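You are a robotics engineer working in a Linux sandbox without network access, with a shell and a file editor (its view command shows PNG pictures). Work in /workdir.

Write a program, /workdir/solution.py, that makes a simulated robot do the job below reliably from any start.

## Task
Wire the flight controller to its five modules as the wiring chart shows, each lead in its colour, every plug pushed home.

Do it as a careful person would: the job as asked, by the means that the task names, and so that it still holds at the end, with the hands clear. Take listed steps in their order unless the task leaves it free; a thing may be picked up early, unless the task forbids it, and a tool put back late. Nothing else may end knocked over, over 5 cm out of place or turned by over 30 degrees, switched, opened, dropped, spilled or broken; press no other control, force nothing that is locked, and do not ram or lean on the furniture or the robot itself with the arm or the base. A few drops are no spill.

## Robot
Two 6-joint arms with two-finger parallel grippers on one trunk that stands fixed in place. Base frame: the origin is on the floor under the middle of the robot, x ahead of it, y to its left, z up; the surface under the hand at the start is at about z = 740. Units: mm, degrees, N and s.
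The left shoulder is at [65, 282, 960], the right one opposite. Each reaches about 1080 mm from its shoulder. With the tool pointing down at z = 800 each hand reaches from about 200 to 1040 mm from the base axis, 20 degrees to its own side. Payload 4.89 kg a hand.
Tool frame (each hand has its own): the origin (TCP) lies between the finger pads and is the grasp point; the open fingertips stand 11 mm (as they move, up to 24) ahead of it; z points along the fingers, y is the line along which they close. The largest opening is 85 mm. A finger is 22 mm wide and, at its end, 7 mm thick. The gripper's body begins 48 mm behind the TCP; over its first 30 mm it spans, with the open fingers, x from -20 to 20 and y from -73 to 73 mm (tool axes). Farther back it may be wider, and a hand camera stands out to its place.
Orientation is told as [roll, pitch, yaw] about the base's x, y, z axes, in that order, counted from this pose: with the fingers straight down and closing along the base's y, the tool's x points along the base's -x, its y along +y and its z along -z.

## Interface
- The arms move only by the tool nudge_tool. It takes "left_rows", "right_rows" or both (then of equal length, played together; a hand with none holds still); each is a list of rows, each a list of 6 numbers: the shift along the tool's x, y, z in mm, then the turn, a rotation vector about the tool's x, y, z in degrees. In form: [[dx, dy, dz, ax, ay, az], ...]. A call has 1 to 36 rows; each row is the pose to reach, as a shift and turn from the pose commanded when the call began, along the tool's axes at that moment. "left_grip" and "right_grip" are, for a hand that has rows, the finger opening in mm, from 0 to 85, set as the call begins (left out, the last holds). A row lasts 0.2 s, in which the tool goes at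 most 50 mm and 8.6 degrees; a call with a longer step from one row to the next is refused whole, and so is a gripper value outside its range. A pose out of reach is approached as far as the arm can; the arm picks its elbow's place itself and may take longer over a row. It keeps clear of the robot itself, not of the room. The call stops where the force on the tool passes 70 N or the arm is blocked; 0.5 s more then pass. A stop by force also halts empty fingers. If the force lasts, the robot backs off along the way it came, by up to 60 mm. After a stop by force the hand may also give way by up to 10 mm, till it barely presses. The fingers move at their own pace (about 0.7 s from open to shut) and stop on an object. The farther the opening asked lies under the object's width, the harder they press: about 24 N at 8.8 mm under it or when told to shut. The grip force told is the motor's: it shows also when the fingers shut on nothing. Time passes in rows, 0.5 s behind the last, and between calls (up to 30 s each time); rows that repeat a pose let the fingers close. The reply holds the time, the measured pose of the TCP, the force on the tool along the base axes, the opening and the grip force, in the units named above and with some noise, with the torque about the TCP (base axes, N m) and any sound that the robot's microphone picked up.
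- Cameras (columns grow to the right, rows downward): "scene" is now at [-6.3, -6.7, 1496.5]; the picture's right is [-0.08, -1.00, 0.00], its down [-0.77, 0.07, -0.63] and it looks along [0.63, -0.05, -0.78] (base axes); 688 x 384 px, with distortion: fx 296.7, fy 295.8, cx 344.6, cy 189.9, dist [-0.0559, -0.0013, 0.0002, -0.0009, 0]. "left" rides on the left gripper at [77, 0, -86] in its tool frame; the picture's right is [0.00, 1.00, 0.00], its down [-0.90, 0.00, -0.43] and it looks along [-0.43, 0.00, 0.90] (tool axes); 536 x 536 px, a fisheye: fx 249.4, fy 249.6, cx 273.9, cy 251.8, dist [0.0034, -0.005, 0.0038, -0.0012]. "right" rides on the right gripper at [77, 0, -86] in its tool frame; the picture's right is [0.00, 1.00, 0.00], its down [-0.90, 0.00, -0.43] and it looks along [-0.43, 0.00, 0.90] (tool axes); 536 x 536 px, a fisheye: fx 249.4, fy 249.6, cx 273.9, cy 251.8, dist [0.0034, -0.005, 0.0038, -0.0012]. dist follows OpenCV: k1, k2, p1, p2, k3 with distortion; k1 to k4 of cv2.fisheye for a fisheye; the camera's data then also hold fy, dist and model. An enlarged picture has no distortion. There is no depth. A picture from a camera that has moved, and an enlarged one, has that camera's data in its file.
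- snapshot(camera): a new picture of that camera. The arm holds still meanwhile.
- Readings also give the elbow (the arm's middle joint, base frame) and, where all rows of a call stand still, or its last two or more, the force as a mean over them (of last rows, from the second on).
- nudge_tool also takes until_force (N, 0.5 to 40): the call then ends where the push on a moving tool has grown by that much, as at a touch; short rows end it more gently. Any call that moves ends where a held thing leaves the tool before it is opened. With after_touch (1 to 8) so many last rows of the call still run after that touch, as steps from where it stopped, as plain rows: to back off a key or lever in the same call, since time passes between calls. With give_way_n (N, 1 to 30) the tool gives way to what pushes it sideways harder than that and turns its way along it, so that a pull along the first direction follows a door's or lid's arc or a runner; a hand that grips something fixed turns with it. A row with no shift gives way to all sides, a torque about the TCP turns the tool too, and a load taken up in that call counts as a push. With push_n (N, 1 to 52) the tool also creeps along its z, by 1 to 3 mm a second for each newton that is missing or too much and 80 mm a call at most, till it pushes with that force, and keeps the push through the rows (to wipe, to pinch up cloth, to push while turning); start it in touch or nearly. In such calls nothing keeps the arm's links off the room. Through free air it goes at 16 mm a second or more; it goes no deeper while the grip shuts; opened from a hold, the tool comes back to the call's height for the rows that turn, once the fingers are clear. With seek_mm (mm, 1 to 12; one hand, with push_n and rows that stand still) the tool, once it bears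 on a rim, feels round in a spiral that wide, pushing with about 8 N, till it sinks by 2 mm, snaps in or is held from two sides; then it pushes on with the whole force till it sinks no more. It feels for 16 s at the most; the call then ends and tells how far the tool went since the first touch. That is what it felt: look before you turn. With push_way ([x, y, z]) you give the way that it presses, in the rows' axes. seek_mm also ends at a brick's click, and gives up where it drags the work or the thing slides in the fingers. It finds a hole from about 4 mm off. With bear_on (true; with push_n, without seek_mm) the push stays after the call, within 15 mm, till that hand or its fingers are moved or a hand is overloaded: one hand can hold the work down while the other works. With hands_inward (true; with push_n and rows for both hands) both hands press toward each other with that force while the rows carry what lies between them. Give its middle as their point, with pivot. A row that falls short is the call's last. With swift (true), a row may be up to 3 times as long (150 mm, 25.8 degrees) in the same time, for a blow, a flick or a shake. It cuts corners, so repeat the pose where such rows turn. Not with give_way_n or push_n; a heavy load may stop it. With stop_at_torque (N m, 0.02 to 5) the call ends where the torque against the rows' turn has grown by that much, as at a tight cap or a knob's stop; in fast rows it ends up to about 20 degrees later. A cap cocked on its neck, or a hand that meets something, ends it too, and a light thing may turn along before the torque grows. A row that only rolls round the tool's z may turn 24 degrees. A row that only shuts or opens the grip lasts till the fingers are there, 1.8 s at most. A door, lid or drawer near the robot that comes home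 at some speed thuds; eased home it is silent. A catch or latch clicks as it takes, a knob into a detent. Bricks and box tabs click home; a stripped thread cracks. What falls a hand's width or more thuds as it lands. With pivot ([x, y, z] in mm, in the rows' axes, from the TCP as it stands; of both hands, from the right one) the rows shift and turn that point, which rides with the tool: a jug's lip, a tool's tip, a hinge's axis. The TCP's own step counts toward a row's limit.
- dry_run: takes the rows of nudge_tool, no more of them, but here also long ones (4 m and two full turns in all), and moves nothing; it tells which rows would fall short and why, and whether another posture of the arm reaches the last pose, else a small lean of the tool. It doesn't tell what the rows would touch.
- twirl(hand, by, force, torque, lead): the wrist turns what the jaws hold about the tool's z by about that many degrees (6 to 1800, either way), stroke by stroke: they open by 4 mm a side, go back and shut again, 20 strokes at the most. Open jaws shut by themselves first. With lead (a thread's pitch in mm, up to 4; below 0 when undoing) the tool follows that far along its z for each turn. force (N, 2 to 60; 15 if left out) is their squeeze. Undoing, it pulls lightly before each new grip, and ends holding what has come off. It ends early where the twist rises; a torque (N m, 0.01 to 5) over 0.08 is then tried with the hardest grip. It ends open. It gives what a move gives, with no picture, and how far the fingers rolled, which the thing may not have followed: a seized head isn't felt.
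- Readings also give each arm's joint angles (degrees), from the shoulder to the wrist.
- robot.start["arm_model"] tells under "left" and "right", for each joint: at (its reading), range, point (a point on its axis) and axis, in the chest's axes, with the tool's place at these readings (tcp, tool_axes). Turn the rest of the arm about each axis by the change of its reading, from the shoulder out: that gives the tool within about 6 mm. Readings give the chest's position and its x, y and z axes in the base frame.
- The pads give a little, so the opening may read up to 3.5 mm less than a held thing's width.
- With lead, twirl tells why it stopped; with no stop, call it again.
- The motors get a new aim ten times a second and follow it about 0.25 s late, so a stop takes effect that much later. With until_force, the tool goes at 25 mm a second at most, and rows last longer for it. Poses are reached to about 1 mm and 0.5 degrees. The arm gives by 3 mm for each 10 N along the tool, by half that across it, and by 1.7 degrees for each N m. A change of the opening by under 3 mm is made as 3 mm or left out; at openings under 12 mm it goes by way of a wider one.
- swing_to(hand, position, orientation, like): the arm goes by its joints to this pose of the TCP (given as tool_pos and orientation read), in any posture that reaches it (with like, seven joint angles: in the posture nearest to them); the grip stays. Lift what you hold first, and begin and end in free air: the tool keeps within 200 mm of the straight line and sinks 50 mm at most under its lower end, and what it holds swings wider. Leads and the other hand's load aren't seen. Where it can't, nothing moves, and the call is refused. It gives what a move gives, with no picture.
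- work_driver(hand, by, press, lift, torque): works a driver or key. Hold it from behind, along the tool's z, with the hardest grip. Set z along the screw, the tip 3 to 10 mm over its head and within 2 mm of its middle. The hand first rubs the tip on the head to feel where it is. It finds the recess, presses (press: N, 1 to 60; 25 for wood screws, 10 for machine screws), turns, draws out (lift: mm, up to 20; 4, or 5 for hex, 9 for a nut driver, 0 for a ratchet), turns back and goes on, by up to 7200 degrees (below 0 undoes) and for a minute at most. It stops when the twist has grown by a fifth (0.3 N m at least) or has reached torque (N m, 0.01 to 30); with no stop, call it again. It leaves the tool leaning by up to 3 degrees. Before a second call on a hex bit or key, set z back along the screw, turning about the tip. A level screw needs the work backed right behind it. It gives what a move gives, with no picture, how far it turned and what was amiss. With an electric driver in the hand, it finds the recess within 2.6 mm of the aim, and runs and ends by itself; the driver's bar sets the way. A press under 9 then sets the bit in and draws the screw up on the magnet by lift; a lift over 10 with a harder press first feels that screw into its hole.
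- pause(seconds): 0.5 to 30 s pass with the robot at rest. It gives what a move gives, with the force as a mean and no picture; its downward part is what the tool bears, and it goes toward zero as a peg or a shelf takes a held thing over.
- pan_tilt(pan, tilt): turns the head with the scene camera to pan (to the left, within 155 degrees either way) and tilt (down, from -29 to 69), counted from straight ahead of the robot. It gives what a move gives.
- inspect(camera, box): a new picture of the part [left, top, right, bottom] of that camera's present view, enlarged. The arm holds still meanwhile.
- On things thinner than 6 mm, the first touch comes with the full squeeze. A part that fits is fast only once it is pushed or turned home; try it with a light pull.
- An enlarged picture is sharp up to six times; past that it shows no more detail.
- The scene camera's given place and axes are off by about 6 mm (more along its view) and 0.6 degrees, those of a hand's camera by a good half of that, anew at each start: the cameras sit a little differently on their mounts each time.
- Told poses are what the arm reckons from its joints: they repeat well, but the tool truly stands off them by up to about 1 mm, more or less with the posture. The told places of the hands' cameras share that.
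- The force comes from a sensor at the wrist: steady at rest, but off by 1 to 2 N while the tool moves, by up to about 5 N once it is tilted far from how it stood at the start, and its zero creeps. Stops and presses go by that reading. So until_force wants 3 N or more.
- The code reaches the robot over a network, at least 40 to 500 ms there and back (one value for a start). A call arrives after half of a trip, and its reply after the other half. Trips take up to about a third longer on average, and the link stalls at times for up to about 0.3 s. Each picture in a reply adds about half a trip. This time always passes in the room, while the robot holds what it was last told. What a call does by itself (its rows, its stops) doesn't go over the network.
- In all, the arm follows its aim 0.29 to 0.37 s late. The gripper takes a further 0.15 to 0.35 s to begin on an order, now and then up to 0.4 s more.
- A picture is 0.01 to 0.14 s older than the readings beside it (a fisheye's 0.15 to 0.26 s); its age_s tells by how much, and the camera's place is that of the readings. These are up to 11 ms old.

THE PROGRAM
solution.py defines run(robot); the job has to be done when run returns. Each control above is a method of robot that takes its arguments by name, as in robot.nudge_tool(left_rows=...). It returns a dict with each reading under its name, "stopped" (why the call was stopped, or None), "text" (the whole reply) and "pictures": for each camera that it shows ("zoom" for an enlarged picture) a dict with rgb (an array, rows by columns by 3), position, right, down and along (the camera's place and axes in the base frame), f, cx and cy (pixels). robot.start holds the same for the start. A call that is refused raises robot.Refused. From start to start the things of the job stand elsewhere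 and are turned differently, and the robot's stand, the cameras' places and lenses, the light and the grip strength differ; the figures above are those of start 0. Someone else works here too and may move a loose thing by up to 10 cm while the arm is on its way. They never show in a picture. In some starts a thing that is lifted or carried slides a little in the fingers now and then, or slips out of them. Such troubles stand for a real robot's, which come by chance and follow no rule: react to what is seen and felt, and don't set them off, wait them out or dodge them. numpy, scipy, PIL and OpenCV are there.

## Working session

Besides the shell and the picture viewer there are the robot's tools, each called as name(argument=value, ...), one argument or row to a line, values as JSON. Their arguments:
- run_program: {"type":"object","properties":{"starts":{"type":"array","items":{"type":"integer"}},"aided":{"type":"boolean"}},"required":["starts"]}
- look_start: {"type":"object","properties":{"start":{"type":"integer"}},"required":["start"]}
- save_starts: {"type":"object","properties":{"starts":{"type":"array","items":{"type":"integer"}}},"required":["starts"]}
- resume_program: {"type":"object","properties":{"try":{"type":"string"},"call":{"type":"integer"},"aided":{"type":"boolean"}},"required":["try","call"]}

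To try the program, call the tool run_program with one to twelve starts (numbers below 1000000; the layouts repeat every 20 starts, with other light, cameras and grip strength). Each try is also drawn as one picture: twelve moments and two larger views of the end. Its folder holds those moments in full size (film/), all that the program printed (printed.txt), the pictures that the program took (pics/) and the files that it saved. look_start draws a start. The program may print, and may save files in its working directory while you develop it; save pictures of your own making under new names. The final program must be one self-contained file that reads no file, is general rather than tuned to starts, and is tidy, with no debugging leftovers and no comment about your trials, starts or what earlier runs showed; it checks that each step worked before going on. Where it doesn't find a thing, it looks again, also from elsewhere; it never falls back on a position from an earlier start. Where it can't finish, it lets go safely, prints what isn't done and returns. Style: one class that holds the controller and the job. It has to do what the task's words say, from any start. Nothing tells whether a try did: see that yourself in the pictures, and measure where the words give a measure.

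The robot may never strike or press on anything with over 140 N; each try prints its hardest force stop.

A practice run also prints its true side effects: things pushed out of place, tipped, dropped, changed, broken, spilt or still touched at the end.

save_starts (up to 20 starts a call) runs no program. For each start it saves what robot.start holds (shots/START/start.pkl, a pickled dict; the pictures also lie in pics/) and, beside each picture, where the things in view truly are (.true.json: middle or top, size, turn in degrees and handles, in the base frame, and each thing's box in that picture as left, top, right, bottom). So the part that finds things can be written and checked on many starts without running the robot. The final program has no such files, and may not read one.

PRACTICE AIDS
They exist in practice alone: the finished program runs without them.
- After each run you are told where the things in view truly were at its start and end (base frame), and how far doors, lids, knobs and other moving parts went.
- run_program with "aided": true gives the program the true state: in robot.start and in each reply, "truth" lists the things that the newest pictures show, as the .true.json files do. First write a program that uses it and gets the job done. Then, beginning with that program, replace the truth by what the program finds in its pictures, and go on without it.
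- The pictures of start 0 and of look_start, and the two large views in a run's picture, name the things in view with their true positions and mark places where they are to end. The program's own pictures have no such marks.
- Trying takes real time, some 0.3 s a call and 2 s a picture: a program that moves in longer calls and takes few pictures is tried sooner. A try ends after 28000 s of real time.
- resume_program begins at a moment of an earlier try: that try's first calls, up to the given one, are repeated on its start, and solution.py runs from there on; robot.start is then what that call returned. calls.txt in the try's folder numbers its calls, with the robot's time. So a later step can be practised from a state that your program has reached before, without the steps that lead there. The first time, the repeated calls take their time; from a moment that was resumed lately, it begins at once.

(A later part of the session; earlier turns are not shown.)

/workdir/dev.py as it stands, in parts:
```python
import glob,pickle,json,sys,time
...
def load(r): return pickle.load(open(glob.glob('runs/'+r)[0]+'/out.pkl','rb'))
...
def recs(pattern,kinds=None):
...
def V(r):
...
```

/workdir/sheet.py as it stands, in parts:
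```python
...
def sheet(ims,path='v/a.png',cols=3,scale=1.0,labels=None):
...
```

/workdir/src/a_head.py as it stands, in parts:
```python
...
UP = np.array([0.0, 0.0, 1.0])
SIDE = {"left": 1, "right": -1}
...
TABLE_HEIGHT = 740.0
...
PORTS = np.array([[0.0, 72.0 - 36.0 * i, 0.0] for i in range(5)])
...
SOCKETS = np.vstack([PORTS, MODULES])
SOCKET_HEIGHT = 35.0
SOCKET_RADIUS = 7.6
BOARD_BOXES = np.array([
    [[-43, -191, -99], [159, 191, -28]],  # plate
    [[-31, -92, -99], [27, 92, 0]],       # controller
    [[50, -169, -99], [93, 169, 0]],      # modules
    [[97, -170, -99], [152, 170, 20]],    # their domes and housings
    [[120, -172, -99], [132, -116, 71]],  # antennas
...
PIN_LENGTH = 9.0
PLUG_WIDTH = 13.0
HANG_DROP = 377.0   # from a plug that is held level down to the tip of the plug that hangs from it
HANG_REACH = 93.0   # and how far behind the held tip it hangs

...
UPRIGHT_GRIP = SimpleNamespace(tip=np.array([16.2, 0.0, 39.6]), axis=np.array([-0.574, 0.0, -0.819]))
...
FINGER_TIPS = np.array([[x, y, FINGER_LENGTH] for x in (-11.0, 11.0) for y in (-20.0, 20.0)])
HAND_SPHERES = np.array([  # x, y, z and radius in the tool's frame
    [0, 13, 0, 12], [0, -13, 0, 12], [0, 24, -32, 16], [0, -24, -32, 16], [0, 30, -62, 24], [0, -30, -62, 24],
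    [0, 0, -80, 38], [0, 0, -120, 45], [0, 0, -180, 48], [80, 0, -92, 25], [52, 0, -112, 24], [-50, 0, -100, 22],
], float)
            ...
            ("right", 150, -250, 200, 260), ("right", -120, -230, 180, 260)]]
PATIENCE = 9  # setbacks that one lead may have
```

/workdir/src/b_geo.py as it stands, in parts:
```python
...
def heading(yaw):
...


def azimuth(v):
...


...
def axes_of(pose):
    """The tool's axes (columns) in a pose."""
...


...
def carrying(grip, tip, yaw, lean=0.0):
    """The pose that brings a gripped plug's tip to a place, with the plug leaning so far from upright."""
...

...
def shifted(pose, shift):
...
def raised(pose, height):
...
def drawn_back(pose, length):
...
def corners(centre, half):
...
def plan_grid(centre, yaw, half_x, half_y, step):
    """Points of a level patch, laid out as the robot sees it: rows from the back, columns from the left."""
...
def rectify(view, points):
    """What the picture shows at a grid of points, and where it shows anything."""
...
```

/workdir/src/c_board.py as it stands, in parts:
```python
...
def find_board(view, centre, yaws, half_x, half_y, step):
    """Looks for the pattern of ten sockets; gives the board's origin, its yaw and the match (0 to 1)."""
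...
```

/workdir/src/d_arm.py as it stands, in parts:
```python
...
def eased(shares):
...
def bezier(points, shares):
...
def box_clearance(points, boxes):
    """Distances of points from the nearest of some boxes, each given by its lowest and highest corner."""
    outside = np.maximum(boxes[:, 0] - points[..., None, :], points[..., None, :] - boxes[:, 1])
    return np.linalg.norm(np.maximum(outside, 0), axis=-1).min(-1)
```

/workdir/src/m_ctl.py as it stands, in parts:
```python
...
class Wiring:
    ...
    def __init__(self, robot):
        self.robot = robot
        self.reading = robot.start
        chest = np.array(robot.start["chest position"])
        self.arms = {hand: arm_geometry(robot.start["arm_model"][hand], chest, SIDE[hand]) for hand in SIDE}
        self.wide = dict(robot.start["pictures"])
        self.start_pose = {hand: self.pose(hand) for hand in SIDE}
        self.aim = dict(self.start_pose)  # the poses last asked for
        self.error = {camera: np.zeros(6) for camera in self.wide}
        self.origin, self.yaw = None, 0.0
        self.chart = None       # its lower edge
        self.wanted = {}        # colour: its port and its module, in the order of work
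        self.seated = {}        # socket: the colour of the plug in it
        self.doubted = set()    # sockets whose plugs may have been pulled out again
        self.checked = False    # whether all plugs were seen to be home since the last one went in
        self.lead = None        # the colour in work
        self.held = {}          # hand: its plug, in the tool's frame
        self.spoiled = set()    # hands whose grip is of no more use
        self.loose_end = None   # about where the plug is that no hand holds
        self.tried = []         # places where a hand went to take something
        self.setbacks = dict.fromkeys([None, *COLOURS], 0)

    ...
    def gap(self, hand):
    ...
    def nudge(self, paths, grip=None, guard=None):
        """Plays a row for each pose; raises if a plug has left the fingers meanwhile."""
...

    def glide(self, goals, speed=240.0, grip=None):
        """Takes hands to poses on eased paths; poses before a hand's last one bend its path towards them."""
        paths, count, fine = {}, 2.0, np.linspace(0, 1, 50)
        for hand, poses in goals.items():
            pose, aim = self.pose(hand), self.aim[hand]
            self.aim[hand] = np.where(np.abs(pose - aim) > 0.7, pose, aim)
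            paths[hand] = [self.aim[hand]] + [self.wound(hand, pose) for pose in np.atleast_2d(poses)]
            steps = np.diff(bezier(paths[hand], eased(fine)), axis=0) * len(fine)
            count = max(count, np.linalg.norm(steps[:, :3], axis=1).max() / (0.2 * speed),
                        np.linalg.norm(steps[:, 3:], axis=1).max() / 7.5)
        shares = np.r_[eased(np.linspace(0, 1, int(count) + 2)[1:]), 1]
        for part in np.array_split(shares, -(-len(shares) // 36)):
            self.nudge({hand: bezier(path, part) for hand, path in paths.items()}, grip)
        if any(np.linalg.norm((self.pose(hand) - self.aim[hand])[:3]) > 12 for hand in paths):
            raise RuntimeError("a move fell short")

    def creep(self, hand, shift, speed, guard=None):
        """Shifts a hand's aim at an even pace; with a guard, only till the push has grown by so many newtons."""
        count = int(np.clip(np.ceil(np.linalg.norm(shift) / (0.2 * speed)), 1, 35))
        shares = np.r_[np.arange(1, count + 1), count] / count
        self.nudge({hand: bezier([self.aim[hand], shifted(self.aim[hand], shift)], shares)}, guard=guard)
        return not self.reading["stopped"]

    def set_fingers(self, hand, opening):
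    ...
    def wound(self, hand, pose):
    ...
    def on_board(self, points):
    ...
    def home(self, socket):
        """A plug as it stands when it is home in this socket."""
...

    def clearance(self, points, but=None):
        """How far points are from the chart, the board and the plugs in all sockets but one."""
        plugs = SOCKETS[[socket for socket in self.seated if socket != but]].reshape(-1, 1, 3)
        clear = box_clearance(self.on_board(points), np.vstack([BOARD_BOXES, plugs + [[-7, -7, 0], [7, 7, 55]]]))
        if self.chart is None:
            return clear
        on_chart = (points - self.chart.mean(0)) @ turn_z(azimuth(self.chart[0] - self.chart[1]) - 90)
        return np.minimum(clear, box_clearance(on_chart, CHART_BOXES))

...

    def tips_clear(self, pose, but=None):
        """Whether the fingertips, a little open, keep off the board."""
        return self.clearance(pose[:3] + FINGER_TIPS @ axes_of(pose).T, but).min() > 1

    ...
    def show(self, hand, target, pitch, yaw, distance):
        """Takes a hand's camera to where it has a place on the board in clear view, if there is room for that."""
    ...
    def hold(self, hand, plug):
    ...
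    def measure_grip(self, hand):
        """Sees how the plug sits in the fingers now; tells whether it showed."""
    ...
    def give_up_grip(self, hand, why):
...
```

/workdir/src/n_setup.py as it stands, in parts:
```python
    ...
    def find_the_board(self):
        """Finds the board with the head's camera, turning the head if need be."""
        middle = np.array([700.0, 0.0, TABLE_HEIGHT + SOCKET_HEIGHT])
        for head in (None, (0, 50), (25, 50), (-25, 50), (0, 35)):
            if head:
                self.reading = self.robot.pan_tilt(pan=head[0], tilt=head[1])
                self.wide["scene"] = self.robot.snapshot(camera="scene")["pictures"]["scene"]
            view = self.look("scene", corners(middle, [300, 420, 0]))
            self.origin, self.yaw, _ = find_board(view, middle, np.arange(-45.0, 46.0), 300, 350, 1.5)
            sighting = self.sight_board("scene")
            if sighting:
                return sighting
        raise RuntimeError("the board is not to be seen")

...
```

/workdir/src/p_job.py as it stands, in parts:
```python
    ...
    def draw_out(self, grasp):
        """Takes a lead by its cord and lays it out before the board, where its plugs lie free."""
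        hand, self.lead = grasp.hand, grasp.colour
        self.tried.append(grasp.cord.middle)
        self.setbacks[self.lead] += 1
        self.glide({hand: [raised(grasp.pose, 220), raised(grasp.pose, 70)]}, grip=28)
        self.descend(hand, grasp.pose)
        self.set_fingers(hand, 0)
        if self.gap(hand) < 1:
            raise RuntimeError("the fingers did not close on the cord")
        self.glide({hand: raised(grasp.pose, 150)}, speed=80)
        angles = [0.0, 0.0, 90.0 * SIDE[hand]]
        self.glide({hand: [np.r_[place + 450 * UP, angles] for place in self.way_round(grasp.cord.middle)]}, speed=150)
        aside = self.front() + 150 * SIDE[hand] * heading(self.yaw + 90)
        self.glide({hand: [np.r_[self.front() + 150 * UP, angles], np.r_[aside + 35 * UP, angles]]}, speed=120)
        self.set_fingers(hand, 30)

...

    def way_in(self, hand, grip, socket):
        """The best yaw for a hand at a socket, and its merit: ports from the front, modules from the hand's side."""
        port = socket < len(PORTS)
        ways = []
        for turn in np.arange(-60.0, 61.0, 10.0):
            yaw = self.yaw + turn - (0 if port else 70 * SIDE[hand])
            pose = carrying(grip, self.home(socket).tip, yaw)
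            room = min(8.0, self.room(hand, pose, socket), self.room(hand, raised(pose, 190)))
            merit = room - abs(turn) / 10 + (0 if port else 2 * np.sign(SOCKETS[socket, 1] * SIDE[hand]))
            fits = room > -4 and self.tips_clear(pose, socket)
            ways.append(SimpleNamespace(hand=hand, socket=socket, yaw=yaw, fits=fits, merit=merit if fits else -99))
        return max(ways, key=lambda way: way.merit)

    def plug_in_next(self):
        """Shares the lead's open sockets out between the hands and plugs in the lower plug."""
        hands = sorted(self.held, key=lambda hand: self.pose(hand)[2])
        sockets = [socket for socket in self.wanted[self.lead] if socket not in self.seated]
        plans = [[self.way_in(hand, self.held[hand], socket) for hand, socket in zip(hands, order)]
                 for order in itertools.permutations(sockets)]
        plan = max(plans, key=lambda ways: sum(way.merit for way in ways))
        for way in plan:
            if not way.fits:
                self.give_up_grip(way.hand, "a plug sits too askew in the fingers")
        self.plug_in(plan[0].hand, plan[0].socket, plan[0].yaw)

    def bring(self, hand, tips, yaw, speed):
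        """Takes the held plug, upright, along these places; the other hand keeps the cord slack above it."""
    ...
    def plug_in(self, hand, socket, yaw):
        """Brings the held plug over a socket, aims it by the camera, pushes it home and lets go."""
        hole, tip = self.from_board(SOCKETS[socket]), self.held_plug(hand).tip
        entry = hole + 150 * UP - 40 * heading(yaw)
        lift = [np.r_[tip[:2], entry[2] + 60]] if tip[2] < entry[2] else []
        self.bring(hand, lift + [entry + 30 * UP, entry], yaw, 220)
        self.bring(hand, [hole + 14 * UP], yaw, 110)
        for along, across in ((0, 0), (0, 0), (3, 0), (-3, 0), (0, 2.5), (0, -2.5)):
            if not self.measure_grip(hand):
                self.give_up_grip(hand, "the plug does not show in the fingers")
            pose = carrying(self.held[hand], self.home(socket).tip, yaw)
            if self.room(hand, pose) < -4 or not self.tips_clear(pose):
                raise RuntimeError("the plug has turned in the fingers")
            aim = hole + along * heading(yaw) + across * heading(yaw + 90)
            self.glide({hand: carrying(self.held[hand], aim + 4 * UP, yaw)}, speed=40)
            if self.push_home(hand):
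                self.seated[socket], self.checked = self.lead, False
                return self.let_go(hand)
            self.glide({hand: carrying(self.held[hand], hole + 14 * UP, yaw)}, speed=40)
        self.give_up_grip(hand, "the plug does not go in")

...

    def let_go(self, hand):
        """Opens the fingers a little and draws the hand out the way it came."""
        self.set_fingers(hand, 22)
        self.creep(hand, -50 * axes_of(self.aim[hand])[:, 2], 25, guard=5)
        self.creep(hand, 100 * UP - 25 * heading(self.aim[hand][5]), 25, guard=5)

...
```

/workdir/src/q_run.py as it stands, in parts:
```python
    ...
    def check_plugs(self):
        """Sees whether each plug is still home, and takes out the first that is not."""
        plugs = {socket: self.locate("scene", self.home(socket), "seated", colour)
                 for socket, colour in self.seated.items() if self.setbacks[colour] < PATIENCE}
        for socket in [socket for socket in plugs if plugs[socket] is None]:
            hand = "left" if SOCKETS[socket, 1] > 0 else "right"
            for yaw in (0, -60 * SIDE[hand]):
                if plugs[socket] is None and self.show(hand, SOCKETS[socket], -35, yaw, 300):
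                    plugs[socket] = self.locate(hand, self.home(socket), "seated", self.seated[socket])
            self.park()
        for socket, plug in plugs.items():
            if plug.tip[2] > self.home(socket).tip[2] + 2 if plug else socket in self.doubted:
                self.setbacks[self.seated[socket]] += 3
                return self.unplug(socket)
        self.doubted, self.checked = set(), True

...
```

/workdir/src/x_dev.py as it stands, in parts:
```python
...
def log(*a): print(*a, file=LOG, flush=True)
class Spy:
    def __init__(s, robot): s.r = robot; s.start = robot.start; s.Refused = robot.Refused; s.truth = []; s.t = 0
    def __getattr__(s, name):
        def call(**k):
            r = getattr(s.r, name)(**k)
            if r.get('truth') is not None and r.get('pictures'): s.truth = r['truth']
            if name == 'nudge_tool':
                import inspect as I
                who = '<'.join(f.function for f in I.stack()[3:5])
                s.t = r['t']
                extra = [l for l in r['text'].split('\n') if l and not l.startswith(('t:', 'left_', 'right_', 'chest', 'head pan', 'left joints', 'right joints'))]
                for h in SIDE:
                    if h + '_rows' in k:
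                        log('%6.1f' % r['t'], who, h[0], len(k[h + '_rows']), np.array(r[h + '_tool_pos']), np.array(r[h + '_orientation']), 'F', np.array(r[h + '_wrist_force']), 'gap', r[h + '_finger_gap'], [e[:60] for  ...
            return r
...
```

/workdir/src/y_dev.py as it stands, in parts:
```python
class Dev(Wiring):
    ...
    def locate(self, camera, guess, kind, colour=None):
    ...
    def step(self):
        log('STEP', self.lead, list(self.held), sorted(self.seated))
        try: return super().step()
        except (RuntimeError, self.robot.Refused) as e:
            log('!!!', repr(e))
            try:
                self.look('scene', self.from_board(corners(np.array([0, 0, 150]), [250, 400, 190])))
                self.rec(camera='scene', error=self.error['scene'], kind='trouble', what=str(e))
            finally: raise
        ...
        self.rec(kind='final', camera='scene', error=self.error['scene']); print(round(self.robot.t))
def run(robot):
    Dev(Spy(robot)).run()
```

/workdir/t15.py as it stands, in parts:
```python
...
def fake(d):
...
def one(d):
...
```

View /workdir/v/a.png

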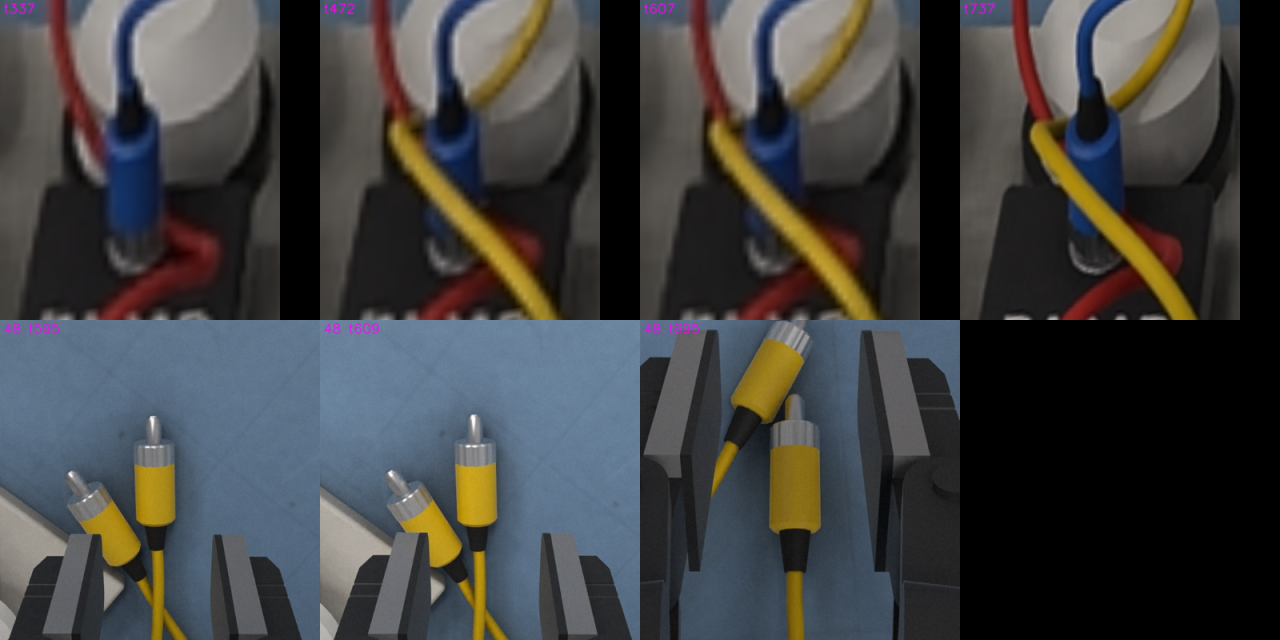

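```bash
cd /workdir && sed -n 105,122p runs/015_start56/log.txt | cut -c1-170; echo; grep -h -B1 -A2 snap runs/015_start41/log.txt | cut -c1-130 | head -24; grep -A14 'draw_out' runs/015_start48/log.txt | cut -c1-150 | head -24
```

```text
STEP blue ['right', 'left'] [0, 7]
 270.6 bring<plug_in l 24 [624.1 130.3 965.9] [  0.3 -35.4 -10.3] F [0.2 0.7 1.8] gap 13.9 
 270.6 bring<plug_in r 24 [ 620.7   60.  1140.6] [   0.3   54.7 -109.9] F [-0.2  0.4  0.2] gap 12.8 
 273.7 bring<plug_in l 11 [663.5 123.5 829.6] [  0.3 -35.4 -10.3] F [0.4 1.  1.6] gap 13.9 
 273.7 bring<plug_in r 11 [ 660.4   53.7 1068. ] [   0.3   54.7 -109.9] F [-0.3  0.4 -0.3] gap 12.8 
   look held left blue ('col 1.00 out 0.29', 'off', array([-0.4, -0.1, -0.7]), 'turn 0.4')
 276.2 plug_in<plug_in_next l 4 [663.4 123.3 820.4] [ -0.1 -36.1 -10.1] F [0.8 0.9 1.7] gap 13.9 
 277.8 push_home<plug_in l 4 [664.2 123.8 813.9] [  0.  -36.4 -10.1] F [0.5 1.9 6.6] gap 13.9 
 279.1 push_home<plug_in l 2 [663.8 124.  811.9] [  0.  -36.6 -10.1] F [1.8 1.5 9.7] gap 13.9 
 280.3 push_home<plug_in l 2 [663.9 123.9 811.1] [  0.  -36.7 -10.1] F [ 0.9  2.1 13.1] gap 13.9 
 281.5 push_home<plug_in l 2 [663.7 123.8 810.2] [  0.  -36.9 -10.1] F [-0.1  2.5 17.5] gap 13.9 
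 282.8 push_home<plug_in l 2 [663.5 124.1 808.4] [  0.  -37.1 -10.1] F [ 0.1  3.  20.6] gap 13.9 
 284.0 push_home<plug_in l 2 [663.8 124.  806. ] [ -0.1 -37.1 -10. ] F [ 0.2  3.1 21.6] gap 13.9 ['heard: snap']
 285.7 push_home<plug_in l 4 [663.8 124.1 807.7] [ -0.1 -36.6 -10. ] F [ 0.4  2.2 10.3] gap 13.9 
 288.0 let_go<plug_in l 3 [663.9 124.3 807.7] [  0.  -36.7 -10.1] F [0.2 2.1 1.4] gap 22.4 
 291.0 let_go<plug_in l 11 [634.4 128.3 843.6] [ -0.2 -36.2  -9.9] F [-0.6  0.5  1.1] gap 22.4 
 296.3 let_go<plug_in l 22 [609.4 132.4 943.7] [ -0.2 -36.2  -9.9] F [0.  0.7 1.2] gap 22.4 
STEP blue ['right'] [0, 6, 7]

 148.5 push_home<plug_in l 2 [636.6 121.8 810.5] [  0.4 -35.6  -0.2] F [-2.4  3.9 15. ] gap 13.9 
 149.9 push_home<plug_in l 2 [636.9 122.3 806.5] [  0.2 -35.5  -0.1] F [-2.1  1.8 11.6] gap 13.9 ['heard: snap']
 151.4 push_home<plug_in l 2 [636.9 122.3 806.5] [  0.3 -35.4  -0.2] F [1.5 2.7 5.7] gap 13.9 
 154.1 let_go<plug_in l 3 [636.9 122.3 806.5] [  0.3 -35.4  -0.1] F [ 1.9 -0.1  1. ] gap 22.4 
--
 191.7 push_home<plug_in r 2 [709.3  36.7 807.8] [ -0.2 -43.5  40.2] F [-3.8 -1.5 14.2] gap 12.9 
 193.2 push_home<plug_in r 2 [709.5  36.8 804.2] [ -0.2 -43.4  40.2] F [-2.9  0.  11.8] gap 12.9 ['heard: snap']
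 194.9 push_home<plug_in r 3 [709.6  36.9 804.3] [ -0.2 -43.1  40.2] F [-1.9  0.1  6.8] gap 12.9 
 197.3 let_go<plug_in r 3 [709.6  36.9 804.3] [ -0.2 -43.1  40.2] F [-1.1  0.6 -0.9] gap 21.4 
--
 303.8 push_home<plug_in l 2 [715.  123.3 810.5] [  0.5 -36.6  -9.9] F [ 2.1  3.4 16.7] gap 13.9 
 305.3 push_home<plug_in l 2 [715.4 123.7 806.6] [  0.3 -36.4  -9.9] F [ 2.8  2.9 14.5] gap 13.9 ['heard: snap']
 307.0 push_home<plug_in l 3 [715.5 123.6 806.6] [  0.4 -36.2  -9.9] F [3.5 2.8 8.6] gap 13.9 
 309.5 let_go<plug_in l 3 [715.4 123.7 806.8] [  0.3 -36.2  -9.9] F [1.9 0.1 1.2] gap 22.4 
--
 343.9 push_home<plug_in r 2 [627.   12.9 810.1] [ -0.2 -40.1  -0.1] F [-2.2 -4.6 11.9] gap 12.9 
 345.4 push_home<plug_in r 2 [627.4  12.7 805.7] [  0.  -40.   -0.1] F [-0.8 -1.   7.7] gap 12.9 ['heard: snap']
 346.9 push_home<plug_in r 2 [627.6  12.9 805.7] [ -0.2 -39.7   0. ] F [-1.4 -2.5  4.8] gap 12.9 
 349.4 let_go<plug_in r 3 [627.6  12.8 805.7] [ -0.2 -39.7   0. ] F [-0.7  0.5  0.2] gap 21.4 
--
 463.1 push_home<plug_in r 2 [712.4 -24.8 810.7] [ -0.1 -36.7  10. ] F [ 0.1 -0.8 15.4] gap 13.9 
 464.6 push_home<plug_in r 2 [712.7 -24.7 806.9] [ -0.1 -36.5  10. ] F [ 0.3 -1.  12.4] gap 13.9 ['heard: snap']
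 466.2 push_home<plug_in r 3 [712.8 -24.7 806.9] [ -0.1 -36.4  10. ] F [ 1.3 -0.3  7. ] gap 13.9 
 468.8 let_go<plug_in r 3 [712.8 -24.8 807.1] [  0.  -36.3   9.9] F [-0.8  0.   0. ] gap 22.4 
 652.5 draw_out<fetch_lead l 21 [869.1 275.1 834. ] [  0.1   0.3 -21.3] F [0.1 0.4 0.5] gap 27.7 
 654.3 descend<draw_out l 5 [868.4 273.8 782.2] [  0.1   0.2 -21.3] F [-0.2  0.6  0.1] gap 27.7 
 656.4 descend<draw_out l 6 [869.4 274.1 764.2] [  0.1   0.2 -21.3] F [-0.1  0.5  0.5] gap 27.7 
 658.2 draw_out<fetch_lead l 3 [869.4 273.8 764.6] [  0.1   0.2 -21.3] F [-0.4  0.7  2.4] gap 3.0 
 662.2 draw_out<fetch_lead l 16 [868.7 273.6 912.9] [  0.1   0.2 -21.3] F [-0.1  0.3 -0.7] gap 3.0 
 667.5 draw_out<fetch_lead l 22 [ 727.5  322.3 1176.1] [ 0.3 -0.1 84.9] F [-0.2  0.5 -0.4] gap 3.0 
 672.5 draw_out<fetch_lead l 21 [ 485.7   98.8 1188.6] [ 0.  0. 90.] F [-0.6  1.3 -0.3] gap 3.0 
 679.5 draw_out<fetch_lead l 31 [485.6 248.9 773.8] [ 0.  0. 90.] F [-0.6  0.4  0.3] gap 3.0 
 681.4 draw_out<fetch_lead l 3 [485.6 248.9 773.8] [ 0.  0. 90.] F [-0.3  0.1  0.2] gap 30.0 
STEP yellow [] [0, 2, 3, 4, 6, 7, 8, 9]
 687.4 park<step l 26 [ 449.4  449.3 1060.1] [0.1 0.  0.1] F [0.3 0.1 0.2] gap 30.0 
   survey scene (45, 260) [('yellow', array([-169.,   37.]), 87, '', 0.09), ('yellow', array([-174.,    9.]), 62, '', 0.11)]
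   survey scene (45, -260) []
 695.6 pick_up<fetch_lead l 29 [479.1 177.6 833.1] [-0.3 55.  86.5] F [2.  1.5 2.3] gap 25.8 
   look lying left yellow ('col 1.00 out 0.25', 'off', array([-0.1, -1.2,  0.7]), 'turn 0.3')
 698.1 descend<pick_up l 5 [478.7 176.4 780.9] [-0.2 55.  87.1] F [2.2 1.4 2.2] gap 25.8 
 700.1 descend<pick_up l 6 [478.4 177.1 762.7] [-0.2 55.1 87.1] F [1.5 1.8 4.7] gap 26.2 
 702.1 close_on<pick_up l 3 [478.4 177.2 763. ] [-0.1 55.1 87.1] F [1.6 1.8 3.2] gap 13.7 
 704.1 pick_up<fetch_lead l 6 [478.4 176.4 822.5] [-0.1 55.1 87.1] F [2.2 1.5 0.7] gap 13.7 
   look held left yellow ('col 1.00 out 0.25', 'off', array([ 0.1, -0.2, -0.2]), 'turn 0.4')
STEP yellow ['left'] [0, 2, 3, 4, 6, 7, 8, 9]
 708.5 carry_to_front<take_free_end l 14 [ 489.9   59.2 1106.9] [  0.3  54.9 110.3] F [1.2 1.7 0. ] gap 13.7 
 711.9 carry_to_front<take_free_end l 13 [ 489.6   60.5 1182.7] [  0.3  54.9 110.2] F [1.6 1.6 0.3] gap 13.7 
```

```bash
cd /workdir && cat > t18.py <<'E'
exec(open('dev.py').read())
ims=[];L=[]
for d in ('41','45','48','49','56'):
    R=[r for r in recs('015_start'+d,['held']) if r['colour']=='blue' and np.linalg.norm(r['guess'].tip-r['origin']-[78,72,14])<25]
    ims+= [V(R[0]).rgb]; L.append(d)
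r=recs('015_start56',['survey'])[2]; v=V(r); ims.append(cv2.resize(rectify(v,plan_grid(r['origin']+[70,50,0],0,100,100,.5))[0].astype(np.uint8),(536,536)));L.append('56')
sheet(ims,cols=3,labels=L,scale=.7)
E
python3 t18.py
```

```text
(no output)
```

View /workdir/v/a.png

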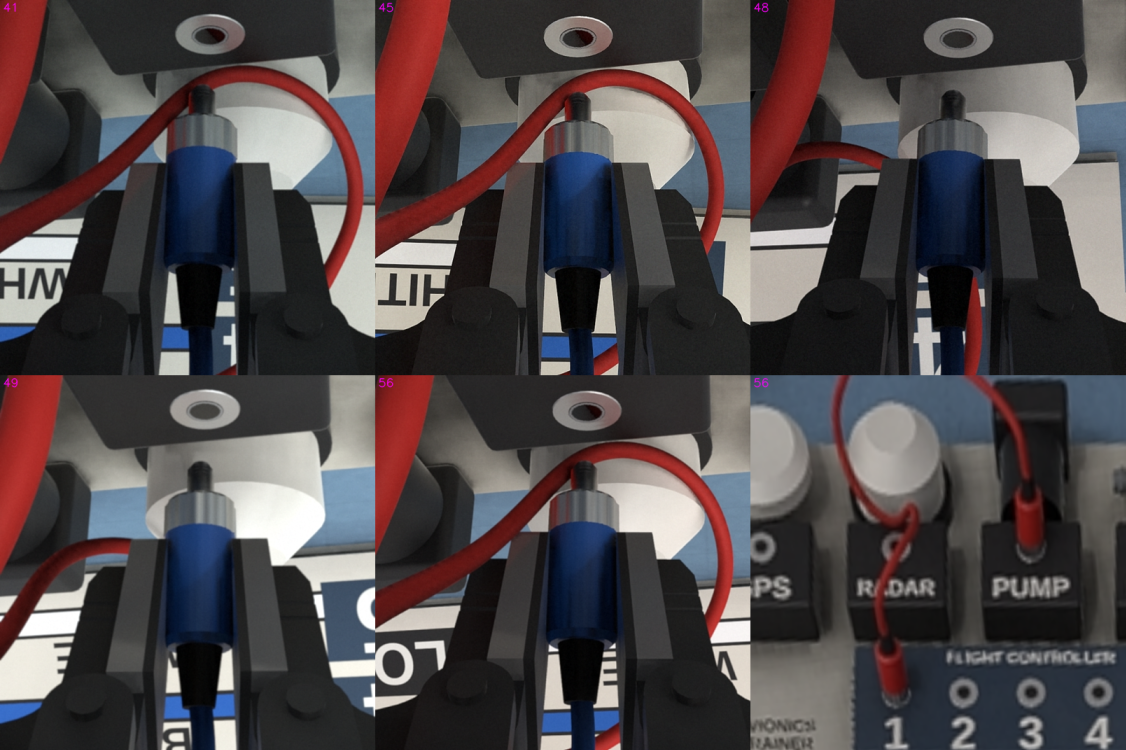

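```bash
cd /workdir
cat > hov.py <<'E'
exec(open('dev.py').read())
ims=[];L=[]
for d in sys.argv[1].split(','):
    R=recs(d,['held']); row={}
    for r in R:
        dist=np.linalg.norm(r['guess'].tip-r['origin']-SOCKETS-[0,0,14],axis=1)
        if dist.min()<20: row.setdefault(dist.argmin(),r)
    for k in (eval(sys.argv[2]) if len(sys.argv)>2 else range(10)):
        ims.append(cv2.resize(V(row[k]).rgb,(150,150),interpolation=cv2.INTER_AREA) if k in row else np.zeros((150,150,3),np.uint8)); L.append(d[-3:]+' %d'%k)
sheet(ims,cols=10,labels=L)
E
python3 hov.py 015_start41,015_start45,015_start48,015_start49,015_start56
```

```text
(no output)
```

View /workdir/v/a.png

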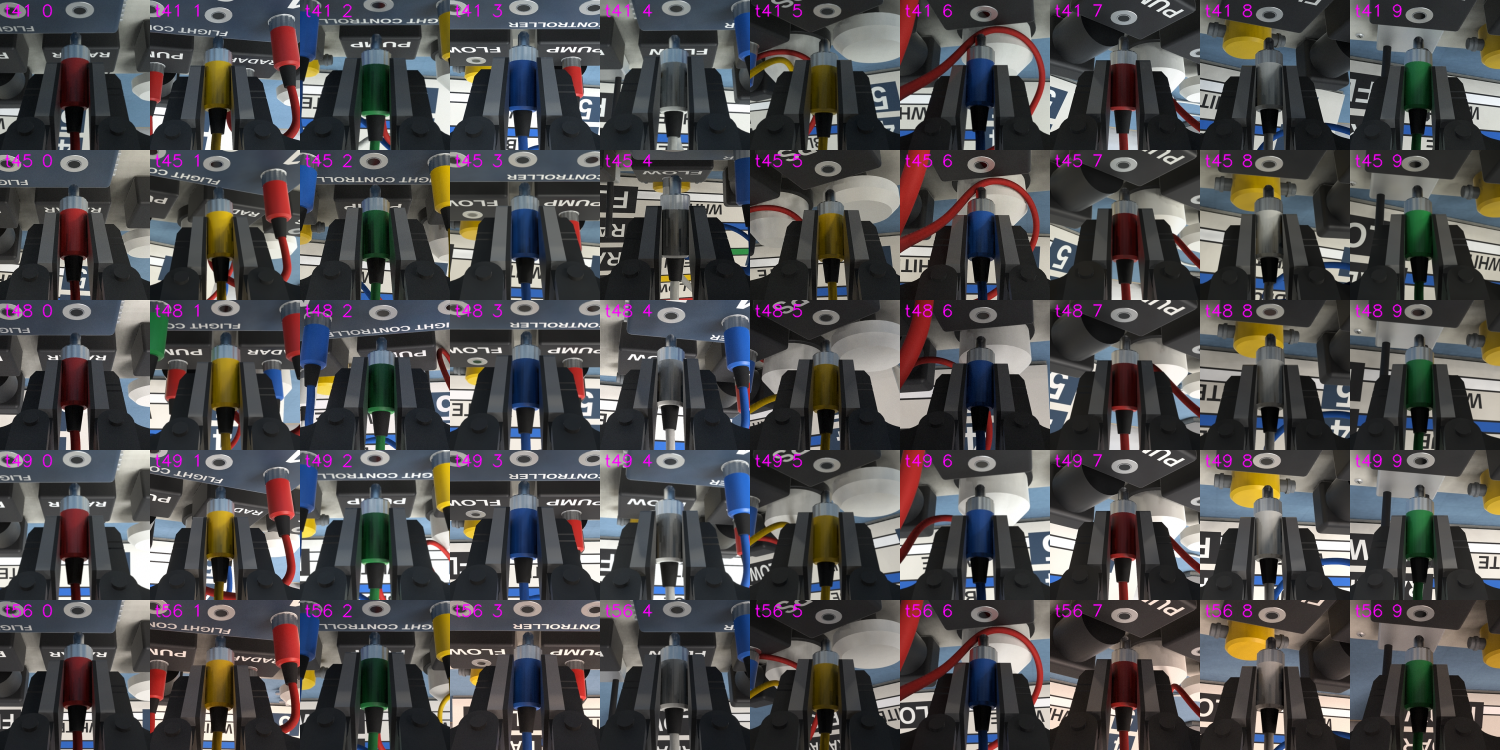

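```bash
cd /workdir && python3 - <<'E'
s=open('src/m_ctl.py').read()
a=s.index('    def glide('); b=s.index('    def creep(')
s=s[:a]+'''    def route(self, hand, poses):
        """A path, as a function of its share, that ends in the last pose and is bent towards the others.

        Where it would leave the arm's reach or come near something, it is bowed out of the way.
        """
        points = [self.aim[hand]] + [self.wound(hand, pose) for pose in np.atleast_2d(poses)]
        inward = heading(azimuth(self.arms[hand].base - points[-1][:3]))

        def bowed(shift):
            return lambda shares: bezier(points, shares) + np.outer(np.sin(np.pi * shares), np.r_[shift, 0, 0, 0])

        enough = min(0.0, self.room(hand, points[0]), self.room(hand, points[-1])) - 3
        paths = [bowed(near * inward + high * UP)
                 for near, high in ((0, 0), (0, 60), (80, 0), (80, 80), (160, 30), (240, 30), (-80, 0), (0, -60))]
        return next((path for path in paths
                     if all(self.room(hand, pose) > enough for pose in path(np.linspace(0, 1, 24)))), paths[0])

    def glide(self, goals, speed=240.0, grip=None):
        """Takes hands along their routes, with a gentle start and stop."""
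        paths, count, fine = {}, 2.0, np.linspace(0, 1, 50)
        for hand, poses in goals.items():
            pose, aim = self.pose(hand), self.aim[hand]
            self.aim[hand] = np.where(np.abs(pose - aim) > 0.7, pose, aim)
            paths[hand] = self.route(hand, poses)
            steps = np.diff(paths[hand](eased(fine)), axis=0) * len(fine)
            count = max(count, np.linalg.norm(steps[:, :3], axis=1).max() / (0.2 * speed),
                        np.linalg.norm(steps[:, 3:], axis=1).max() / 7.5)
        shares = np.r_[eased(np.linspace(0, 1, int(count) + 2)[1:]), 1]
        for part in np.array_split(shares, -(-len(shares) // 36)):
            self.nudge({hand: path(part) for hand, path in paths.items()}, grip)
            if any(np.linalg.norm((self.pose(hand) - self.aim[hand])[:3]) > 15 for hand in paths):
                raise RuntimeError("a move fell short")

'''+s[b:]
s=s.replace("self.origin, self.yaw = None, 0.0","self.origin, self.yaw = BOARD_GUESS, 0.0")
s=s.replace('''        self.setbacks =''','''        self.awkward = []       # sockets and yaws at which a plug did not go home
        self.setbacks =''')
s=s.replace('''    def clearance(self, points, but=None):
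        """How far points are from the chart, the board and the plugs in all sockets but one."""
        plugs = SOCKETS[[socket for socket in self.seated if socket != but]].reshape(-1, 1, 3)
        clear = box_clearance(self.on_board(points), np.vstack([BOARD_BOXES, plugs + [[-7, -7, 0], [7, 7, 55]]]))
''','''    def plug_boxes(self, height, but=None):
        sockets = SOCKETS[[socket for socket in self.seated if socket != but]]
        return sockets.reshape(-1, 1, 3) + [[-7, -7, 0], [7, 7, height]]

    def clearance(self, points, but=None):
        """How far points are from the chart, the board and the plugs in all sockets but one."""
        clear = box_clearance(self.on_board(points), np.vstack([BOARD_BOXES, self.plug_boxes(55, but)]))
''')
s=s.replace('''    def tips_clear(''','''    def room_from_cords(self, pose, but):
        """How far the hand keeps from the cords that rise from the plugs in all sockets but one."""
        points = self.on_board(pose[:3] + HAND_SPHERES[:, :3] @ axes_of(pose).T)
        return float((box_clearance(points, self.plug_boxes(95, but)) - HAND_SPHERES[:, 3]).min())

    def tips_clear(''')
open('src/m_ctl.py','w').write(s)

s=open('src/d_arm.py').read()
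s=s.replace("axis=-1).min(-1)","axis=-1).min(-1, initial=999.0)")
open('src/d_arm.py','w').write(s)

s=open('src/a_head.py').read()
s=s.replace("SOCKET_RADIUS = 7.6\n","SOCKET_RADIUS = 7.6\nBOARD_GUESS = np.array([700.0, 0.0, TABLE_HEIGHT + SOCKET_HEIGHT])  # the middle of the search for it\n")
s=s.replace("PATIENCE = 9 ","PATIENCE = 12 ")
s=s.replace("PLUG_WIDTH = 13.0\n","PLUG_WIDTH = 13.0\nHOME_WITHIN = 1.7\n")
open('src/a_head.py','w').write(s)

s=open('src/n_setup.py').read()
s=s.replace("        middle = np.array([700.0, 0.0, TABLE_HEIGHT + SOCKET_HEIGHT])\n","").replace("corners(middle, [300, 420, 0])","corners(BOARD_GUESS, [300, 420, 0])").replace("find_board(view, middle,","find_board(view, BOARD_GUESS,")
open('src/n_setup.py','w').write(s)

s=open('src/p_job.py').read()
a=s.index('    def way_in('); b=s.index('    def plug_in_next(')
s=s[:a]+'''    def way_in(self, hand, grip, socket):
        """The best yaw for a hand at a socket, and its merit: ports from the front, modules from the hand's side."""
        port = socket < len(PORTS)
        ways = []
        for turn in np.arange(-60.0, 61.0, 10.0):
            yaw = self.yaw + turn - (0 if port else 45 * SIDE[hand])
            pose = carrying(grip, self.home(socket).tip, yaw)
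            room = min(self.room(hand, pose, socket), self.room(hand, raised(pose, 190)))
            fits = room > -4 and self.tips_clear(pose, socket)
            merit = (min(room, 3) + min(self.room_from_cords(pose, socket), 15) / 4 - abs(turn) / 10
                     + (0 if port else 2 * np.sign(SOCKETS[socket, 1] * SIDE[hand]))
                     - sum(6 for other, tried in self.awkward if other == socket and abs(tried - yaw) < 25))
            ways.append(SimpleNamespace(hand=hand, socket=socket, yaw=yaw, fits=fits, merit=merit if fits else -99))
        return max(ways, key=lambda way: way.merit)

'''+s[b:]
s=s.replace("self.bring(hand, [hole + 14 * UP], yaw, 110)","self.bring(hand, [hole + 14 * UP - 30 * heading(yaw), hole + 14 * UP], yaw, 110)")
s=s.replace("return self.let_go(hand)","return self.let_go(hand, socket)")
s=s.replace('''        self.give_up_grip(hand, "the plug does not go in")''','''        self.awkward.append((socket, yaw))
        raise RuntimeError("the plug does not go in")''')
a=s.index('    def let_go(')
s=s[:a]+'''    def stands_high(self, plug, socket):
        return plug.tip[2] > self.home(socket).tip[2] + HOME_WITHIN

    def let_go(self, hand, socket):
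        """Opens the fingers a little, draws the hand out the way it came and sees whether the plug is home."""
        pose = self.pose(hand)
        self.set_fingers(hand, 22)
        self.creep(hand, -50 * axes_of(pose)[:, 2], 25, guard=5)
        plug = self.locate(hand, self.home(socket), "seated")
        if plug and self.stands_high(plug, socket):
            self.awkward.append((socket, pose[5]))
            self.pull_out(hand, socket, pose)
            raise RuntimeError("the plug did not go right home")
        self.creep(hand, 100 * UP - 25 * heading(pose[5]), 25, guard=5)

    def unplug(self, socket):
        """Takes a plug out of its socket again."""
        self.lead = self.seated[socket]
        way = max((self.way_in(hand, UPRIGHT_GRIP, socket) for hand in SIDE), key=lambda way: way.merit)
        pose = carrying(UPRIGHT_GRIP, self.home(socket).tip, way.yaw)
        near = drawn_back(pose, 50)
        above = shifted(near, 100 * UP - 25 * heading(way.yaw))
        self.glide({way.hand: [raised(above, 120), above]}, grip=24)
        self.glide({way.hand: near}, speed=80)
        self.awkward.append((socket, way.yaw))
        self.pull_out(way.hand, socket, pose)
        self.awkward.pop()

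    def pull_out(self, hand, socket, pose):
        """Goes straight in to a pose at a seated plug, takes the plug and draws it out."""
        if not self.creep(hand, (pose - self.pose(hand))[:3], 25, guard=8):
            raise RuntimeError("something is in the way of the fingers")
        self.set_fingers(hand, 0)
        if self.gap(hand) > PLUG_WIDTH + 2.5:
            raise RuntimeError("the fingers have more than the plug between them")
        del self.seated[socket]
        doubted = self.doubted = self.doubted - {socket}
        if self.gap(hand) < 0.8 * PLUG_WIDTH:
            self.loose_end = self.home(socket).tip
            raise RuntimeError("a plug has left its socket")
        self.hold(hand, self.home(socket))
        self.creep(hand, 30 * UP, 15)
        self.doubted = doubted
        self.measure_grip(hand)
'''
open('src/p_job.py','w').write(s)

s=open('src/q_run.py').read()
s=s.replace("if plug.tip[2] > self.home(socket).tip[2] + 2 if plug else socket in self.doubted:","if self.stands_high(plug, socket) if plug else socket in self.doubted:")
s=s.replace("if plugs[socket] is None]:","if plugs[socket] is None or plugs[socket].colour < 0.6]:")
s=s.replace('''            for yaw in (0, -60 * SIDE[hand]):
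                if plugs[socket] is None and self.show(hand, SOCKETS[socket], -35, yaw, 300):
                    plugs[socket] = self.locate(hand, self.home(socket), "seated", self.seated[socket])
''','''            for yaw in (0, -60 * SIDE[hand]):
                if self.show(hand, SOCKETS[socket], -20, yaw, 300):
                    plugs[socket] = self.locate(hand, self.home(socket), "seated", self.seated[socket]) or plugs[socket]
                    if plugs[socket] and plugs[socket].colour >= 0.6:
                        break
''')
s=s.replace('''                self.setbacks[self.lead] += 1
''','''                self.setbacks[self.lead] += 1
                if self.setbacks[self.lead] % 4 == 0:
                    self.spoiled = set(self.held)
''')
open('src/q_run.py','w').write(s)

s=open('src/x_dev.py').read()
s=s.replace("s.truth = []; s.t = 0","s.truth = []; s.t = 0; s.n = 0").replace("            r = getattr(s.r, name)(**k)\n","            r = getattr(s.r, name)(**k); s.n += 1\n")
open('src/x_dev.py','w').write(s)
s=open('src/y_dev.py').read()
s=s.replace('''        log('STEP', self.lead, list(self.held), sorted(self.seated))
''','''        log('STEP', self.robot.n, self.lead, list(self.held), sorted(self.seated))
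        d = {k: v for k, v in self.__dict__.items() if k not in ('robot', 'view')}
        d['wide'] = {c: dict(p, rgb=p['rgb'].shape) for c, p in d['wide'].items()}; d['reading'] = {k: v for k, v in d['reading'].items() if k not in ('pictures', 'truth')}
        with open('states.pkl', 'ab') as f: pickle.dump((self.robot.n, d), f)
''')
s=s.replace('''def run(robot):
    Dev(Spy(robot)).run()''','''STATE = None; CLASS = Dev
def run(robot):
    if STATE is None: return CLASS(Spy(robot)).run()
    import base64, zlib
    w = CLASS.__new__(CLASS); w.robot = Spy(robot); w.robot.n, d = pickle.loads(zlib.decompress(base64.b64decode(STATE))); w.__dict__.update(d)
    for p in w.wide.values(): p['rgb'] = np.zeros(p['rgb'], np.uint8)
    w.run()''')
open('src/y_dev.py','w').write(s)
E
cat > mkstate.py <<'E'
# python3 mkstate.py 016_start41 123  -> src/z_state.py ; then ./build.sh src/x_dev.py src/y_dev.py src/z_state.py
import sys,pickle,base64,zlib
f=open('runs/'+sys.argv[1]+'/states.pkl','rb')
while True:
    n,d=pickle.load(f)
    if n==int(sys.argv[2]): break
open('src/z_state.py','w').write('STATE = %r\n'%base64.b64encode(zlib.compress(pickle.dumps((n,d)))).decode())
E
cat > src/z_exp.py <<'E'
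class Exp(Dev):
    def set_up(self):
        super().set_up()
        x = self.origin[0]
        order = ['red', 'blue', 'white', 'yellow', 'green'] if x < 620 else ['blue', 'red', 'white', 'yellow', 'green'] if x < 670 else ['white', 'blue', 'red', 'yellow', 'green']
        self.wanted = {c: self.wanted[c] for c in order}; print(order[0])
CLASS = Exp
E
./build.sh src/x_dev.py src/y_dev.py src/z_exp.py; cat > t19.py <<'E'
exec(open('t15.py').read().split('def one')[0])
w,Q=fake('014_start21'); 
for order in (['red','blue','white','yellow','green'],['blue','red','white','yellow','green'],['white','blue','red','yellow','green']):
  w.seated={}
  for c in order:
    print(c,[(s,h[0],round(x.yaw),round(x.merit,1)) for s in w.wanted[c] for h in SIDE for x in [w.way_in(h,UPRIGHT_GRIP,s)]])
    for s in w.wanted[c]: w.seated[s]=c
import glob
print({int(d.split('/')[1]):[t['centre'][0] for t in json.load(open(glob.glob(d+'/pics/*scene*.true.json')[0]))['things'] if 0] for d in []})
E
python3 t19.py
```

```text
red [(0, 'l', 0, np.float64(6.8)), (0, 'r', 0, np.float64(6.8)), (7, 'l', -5, np.float64(2.8)), (7, 'r', 5, np.float64(2.8))]
blue [(3, 'l', 0, np.float64(6.8)), (3, 'r', 0, np.float64(6.8)), (6, 'l', -5, np.float64(-4.5)), (6, 'r', 5, np.float64(-8.5))]
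white [(4, 'l', 0, np.float64(4.0)), (4, 'r', 0, np.float64(4.0)), (8, 'l', 5, np.float64(-4.1)), (8, 'r', 5, np.float64(0.9))]
yellow [(1, 'l', 0, np.float64(4.0)), (1, 'r', 0, np.float64(4.0)), (5, 'l', -5, np.float64(4.8)), (5, 'r', 5, np.float64(0.8))]
green [(2, 'l', 0, np.float64(4.0)), (2, 'r', 0, np.float64(4.0)), (9, 'l', -5, np.float64(0.8)), (9, 'r', 5, np.float64(4.8))]
blue [(3, 'l', 0, np.float64(6.8)), (3, 'r', 0, np.float64(6.8)), (6, 'l', -5, np.float64(4.8)), (6, 'r', 5, np.float64(0.8))]
red [(0, 'l', 0, np.float64(6.8)), (0, 'r', 0, np.float64(6.8)), (7, 'l', -5, np.float64(-1.1)), (7, 'r', -5, np.float64(-2.1))]
white [(4, 'l', 0, np.float64(4.0)), (4, 'r', 0, np.float64(4.0)), (8, 'l', 5, np.float64(-4.1)), (8, 'r', 5, np.float64(0.9))]
yellow [(1, 'l', 0, np.float64(4.0)), (1, 'r', 0, np.float64(4.0)), (5, 'l', -5, np.float64(4.8)), (5, 'r', 5, np.float64(0.8))]
green [(2, 'l', 0, np.float64(4.0)), (2, 'r', 0, np.float64(4.0)), (9, 'l', -5, np.float64(0.8)), (9, 'r', 5, np.float64(4.8))]
white [(4, 'l', 0, np.float64(6.8)), (4, 'r', 0, np.float64(6.8)), (8, 'l', -5, np.float64(0.8)), (8, 'r', 5, np.float64(4.8))]
blue [(3, 'l', 0, np.float64(4.0)), (3, 'r', 0, np.float64(4.0)), (6, 'l', -5, np.float64(4.8)), (6, 'r', 5, np.float64(0.8))]
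red [(0, 'l', 0, np.float64(6.8)), (0, 'r', 0, np.float64(6.8)), (7, 'l', -5, np.float64(-1.1)), (7, 'r', -5, np.float64(-2.1))]
yellow [(1, 'l', 0, np.float64(4.0)), (1, 'r', 0, np.float64(4.0)), (5, 'l', -5, np.float64(4.8)), (5, 'r', 5, np.float64(0.8))]
green [(2, 'l', 0, np.float64(4.0)), (2, 'r', 0, np.float64(4.0)), (9, 'l', -5, np.float64(0.8)), (9, 'r', 5, np.float64(4.8))]
{}
```

```bash
cd /workdir && cat > t19.py <<'E'
exec(open('t15.py').read().split('def one')[0])
w,Q=fake('014_start21'); w.seated={0:'red',7:'red'}
for yaw in range(-90,31,15):
    pose=carrying(UPRIGHT_GRIP,w.home(6).tip,yaw); P=pose[:3]+HAND_SPHERES[:,:3]@axes_of(pose).T
    print(yaw,round(w.room('left',pose,6),1),w.tips_clear(pose,6),round(w.room_from_cords(pose,6),1),(w.clearance(P,6)-HAND_SPHERES[:,3]).round())
print(w.on_board(pose[:3]+FINGER_TIPS@axes_of(pose).T))
E
python3 t19.py; grep -h 'push_home' runs/014_start21/log.txt | grep snap | cut -c1-100
```

```text
-90 2.1 False 31.9 [  2.  21.  23.  36.  39.  39.  43.  68. 114.  30.  55.  93.]
-75 3.5 False 17.8 [  4.  21.  23.  27.  40.  27.  47.  69. 119.  43.  66.  89.]
-60 5.8 False 4.2 [  6.  21.  25.  21.  41.  16.  36.  57. 107.  48.  75.  85.]
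-45 8.8 False -5.7 [ 9. 21. 29. 19. 46. 10. 25. 46. 97. 59. 61. 81.]
-30 9.2 False -7.0 [12. 21. 34. 19. 45.  9. 15. 38. 87. 38. 43. 79.]
-15 9.2 False -18.8 [16. 21. 40. 23. 32. 12.  9. 32. 81. 22. 29. 78.]
0 8.0 True -22.0 [19. 19. 31. 30. 21. 21.  8. 31. 80. 18. 26. 77.]
15 9.2 False -18.7 [21. 16. 23. 21. 12. 23.  9. 32. 81. 22. 29. 78.]
30 9.2 False -7.0 [21. 12. 19. 15.  9. 13. 15. 38. 87. 37. 43. 79.]
[[99.54 61.35 19.39]
 [79.52 95.98 19.39]
 [83.95 52.34  6.76]
 [63.92 86.96  6.76]]
 132.2 push_home<plug_in l 2 [637.6 122.3 806.2] [ -0.2 -35.2  -0.1] F [0.2 0.  6.8] gap 13.9 ['hear
 174.1 push_home<plug_in r 2 [715.9  35.8 805.4] [ -0.2 -35.5  59.8] F [-4.4 -6.1 12.7] gap 12.7 ['h
 271.9 push_home<plug_in l 2 [719.  128.6 805.6] [  0.  -35.9 -50.2] F [-5.5 -0.8 18.9] gap 13.9 ['h
 312.0 push_home<plug_in r 2 [629.1  13.4 804.7] [  0.  -35.7   0.1] F [-5.6 -2.9 13.3] gap 12.7 ['h
 480.7 push_home<plug_in r 2 [637.2  82.9 806.3] [ -0.2 -35.4  20. ] F [-2.4 -2.9  8.3] gap 13.9 ['h
 522.8 push_home<plug_in l 2 [715.5 208.8 805.7] [  0.  -35.3 -60.1] F [-1.2 -1.9  7.3] gap 12.7 ['h
 614.2 push_home<plug_in r 2 [ 718.5 -100.8  806.2] [  0.2 -35.4  50. ] F [-2.  -2.9  8.2] gap 13.9 
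 654.1 push_home<plug_in l 2 [630.5  49.9 806.8] [ -0.2 -35.9   0.1] F [-1.9  1.1 12.4] gap 12.7 ['h
```

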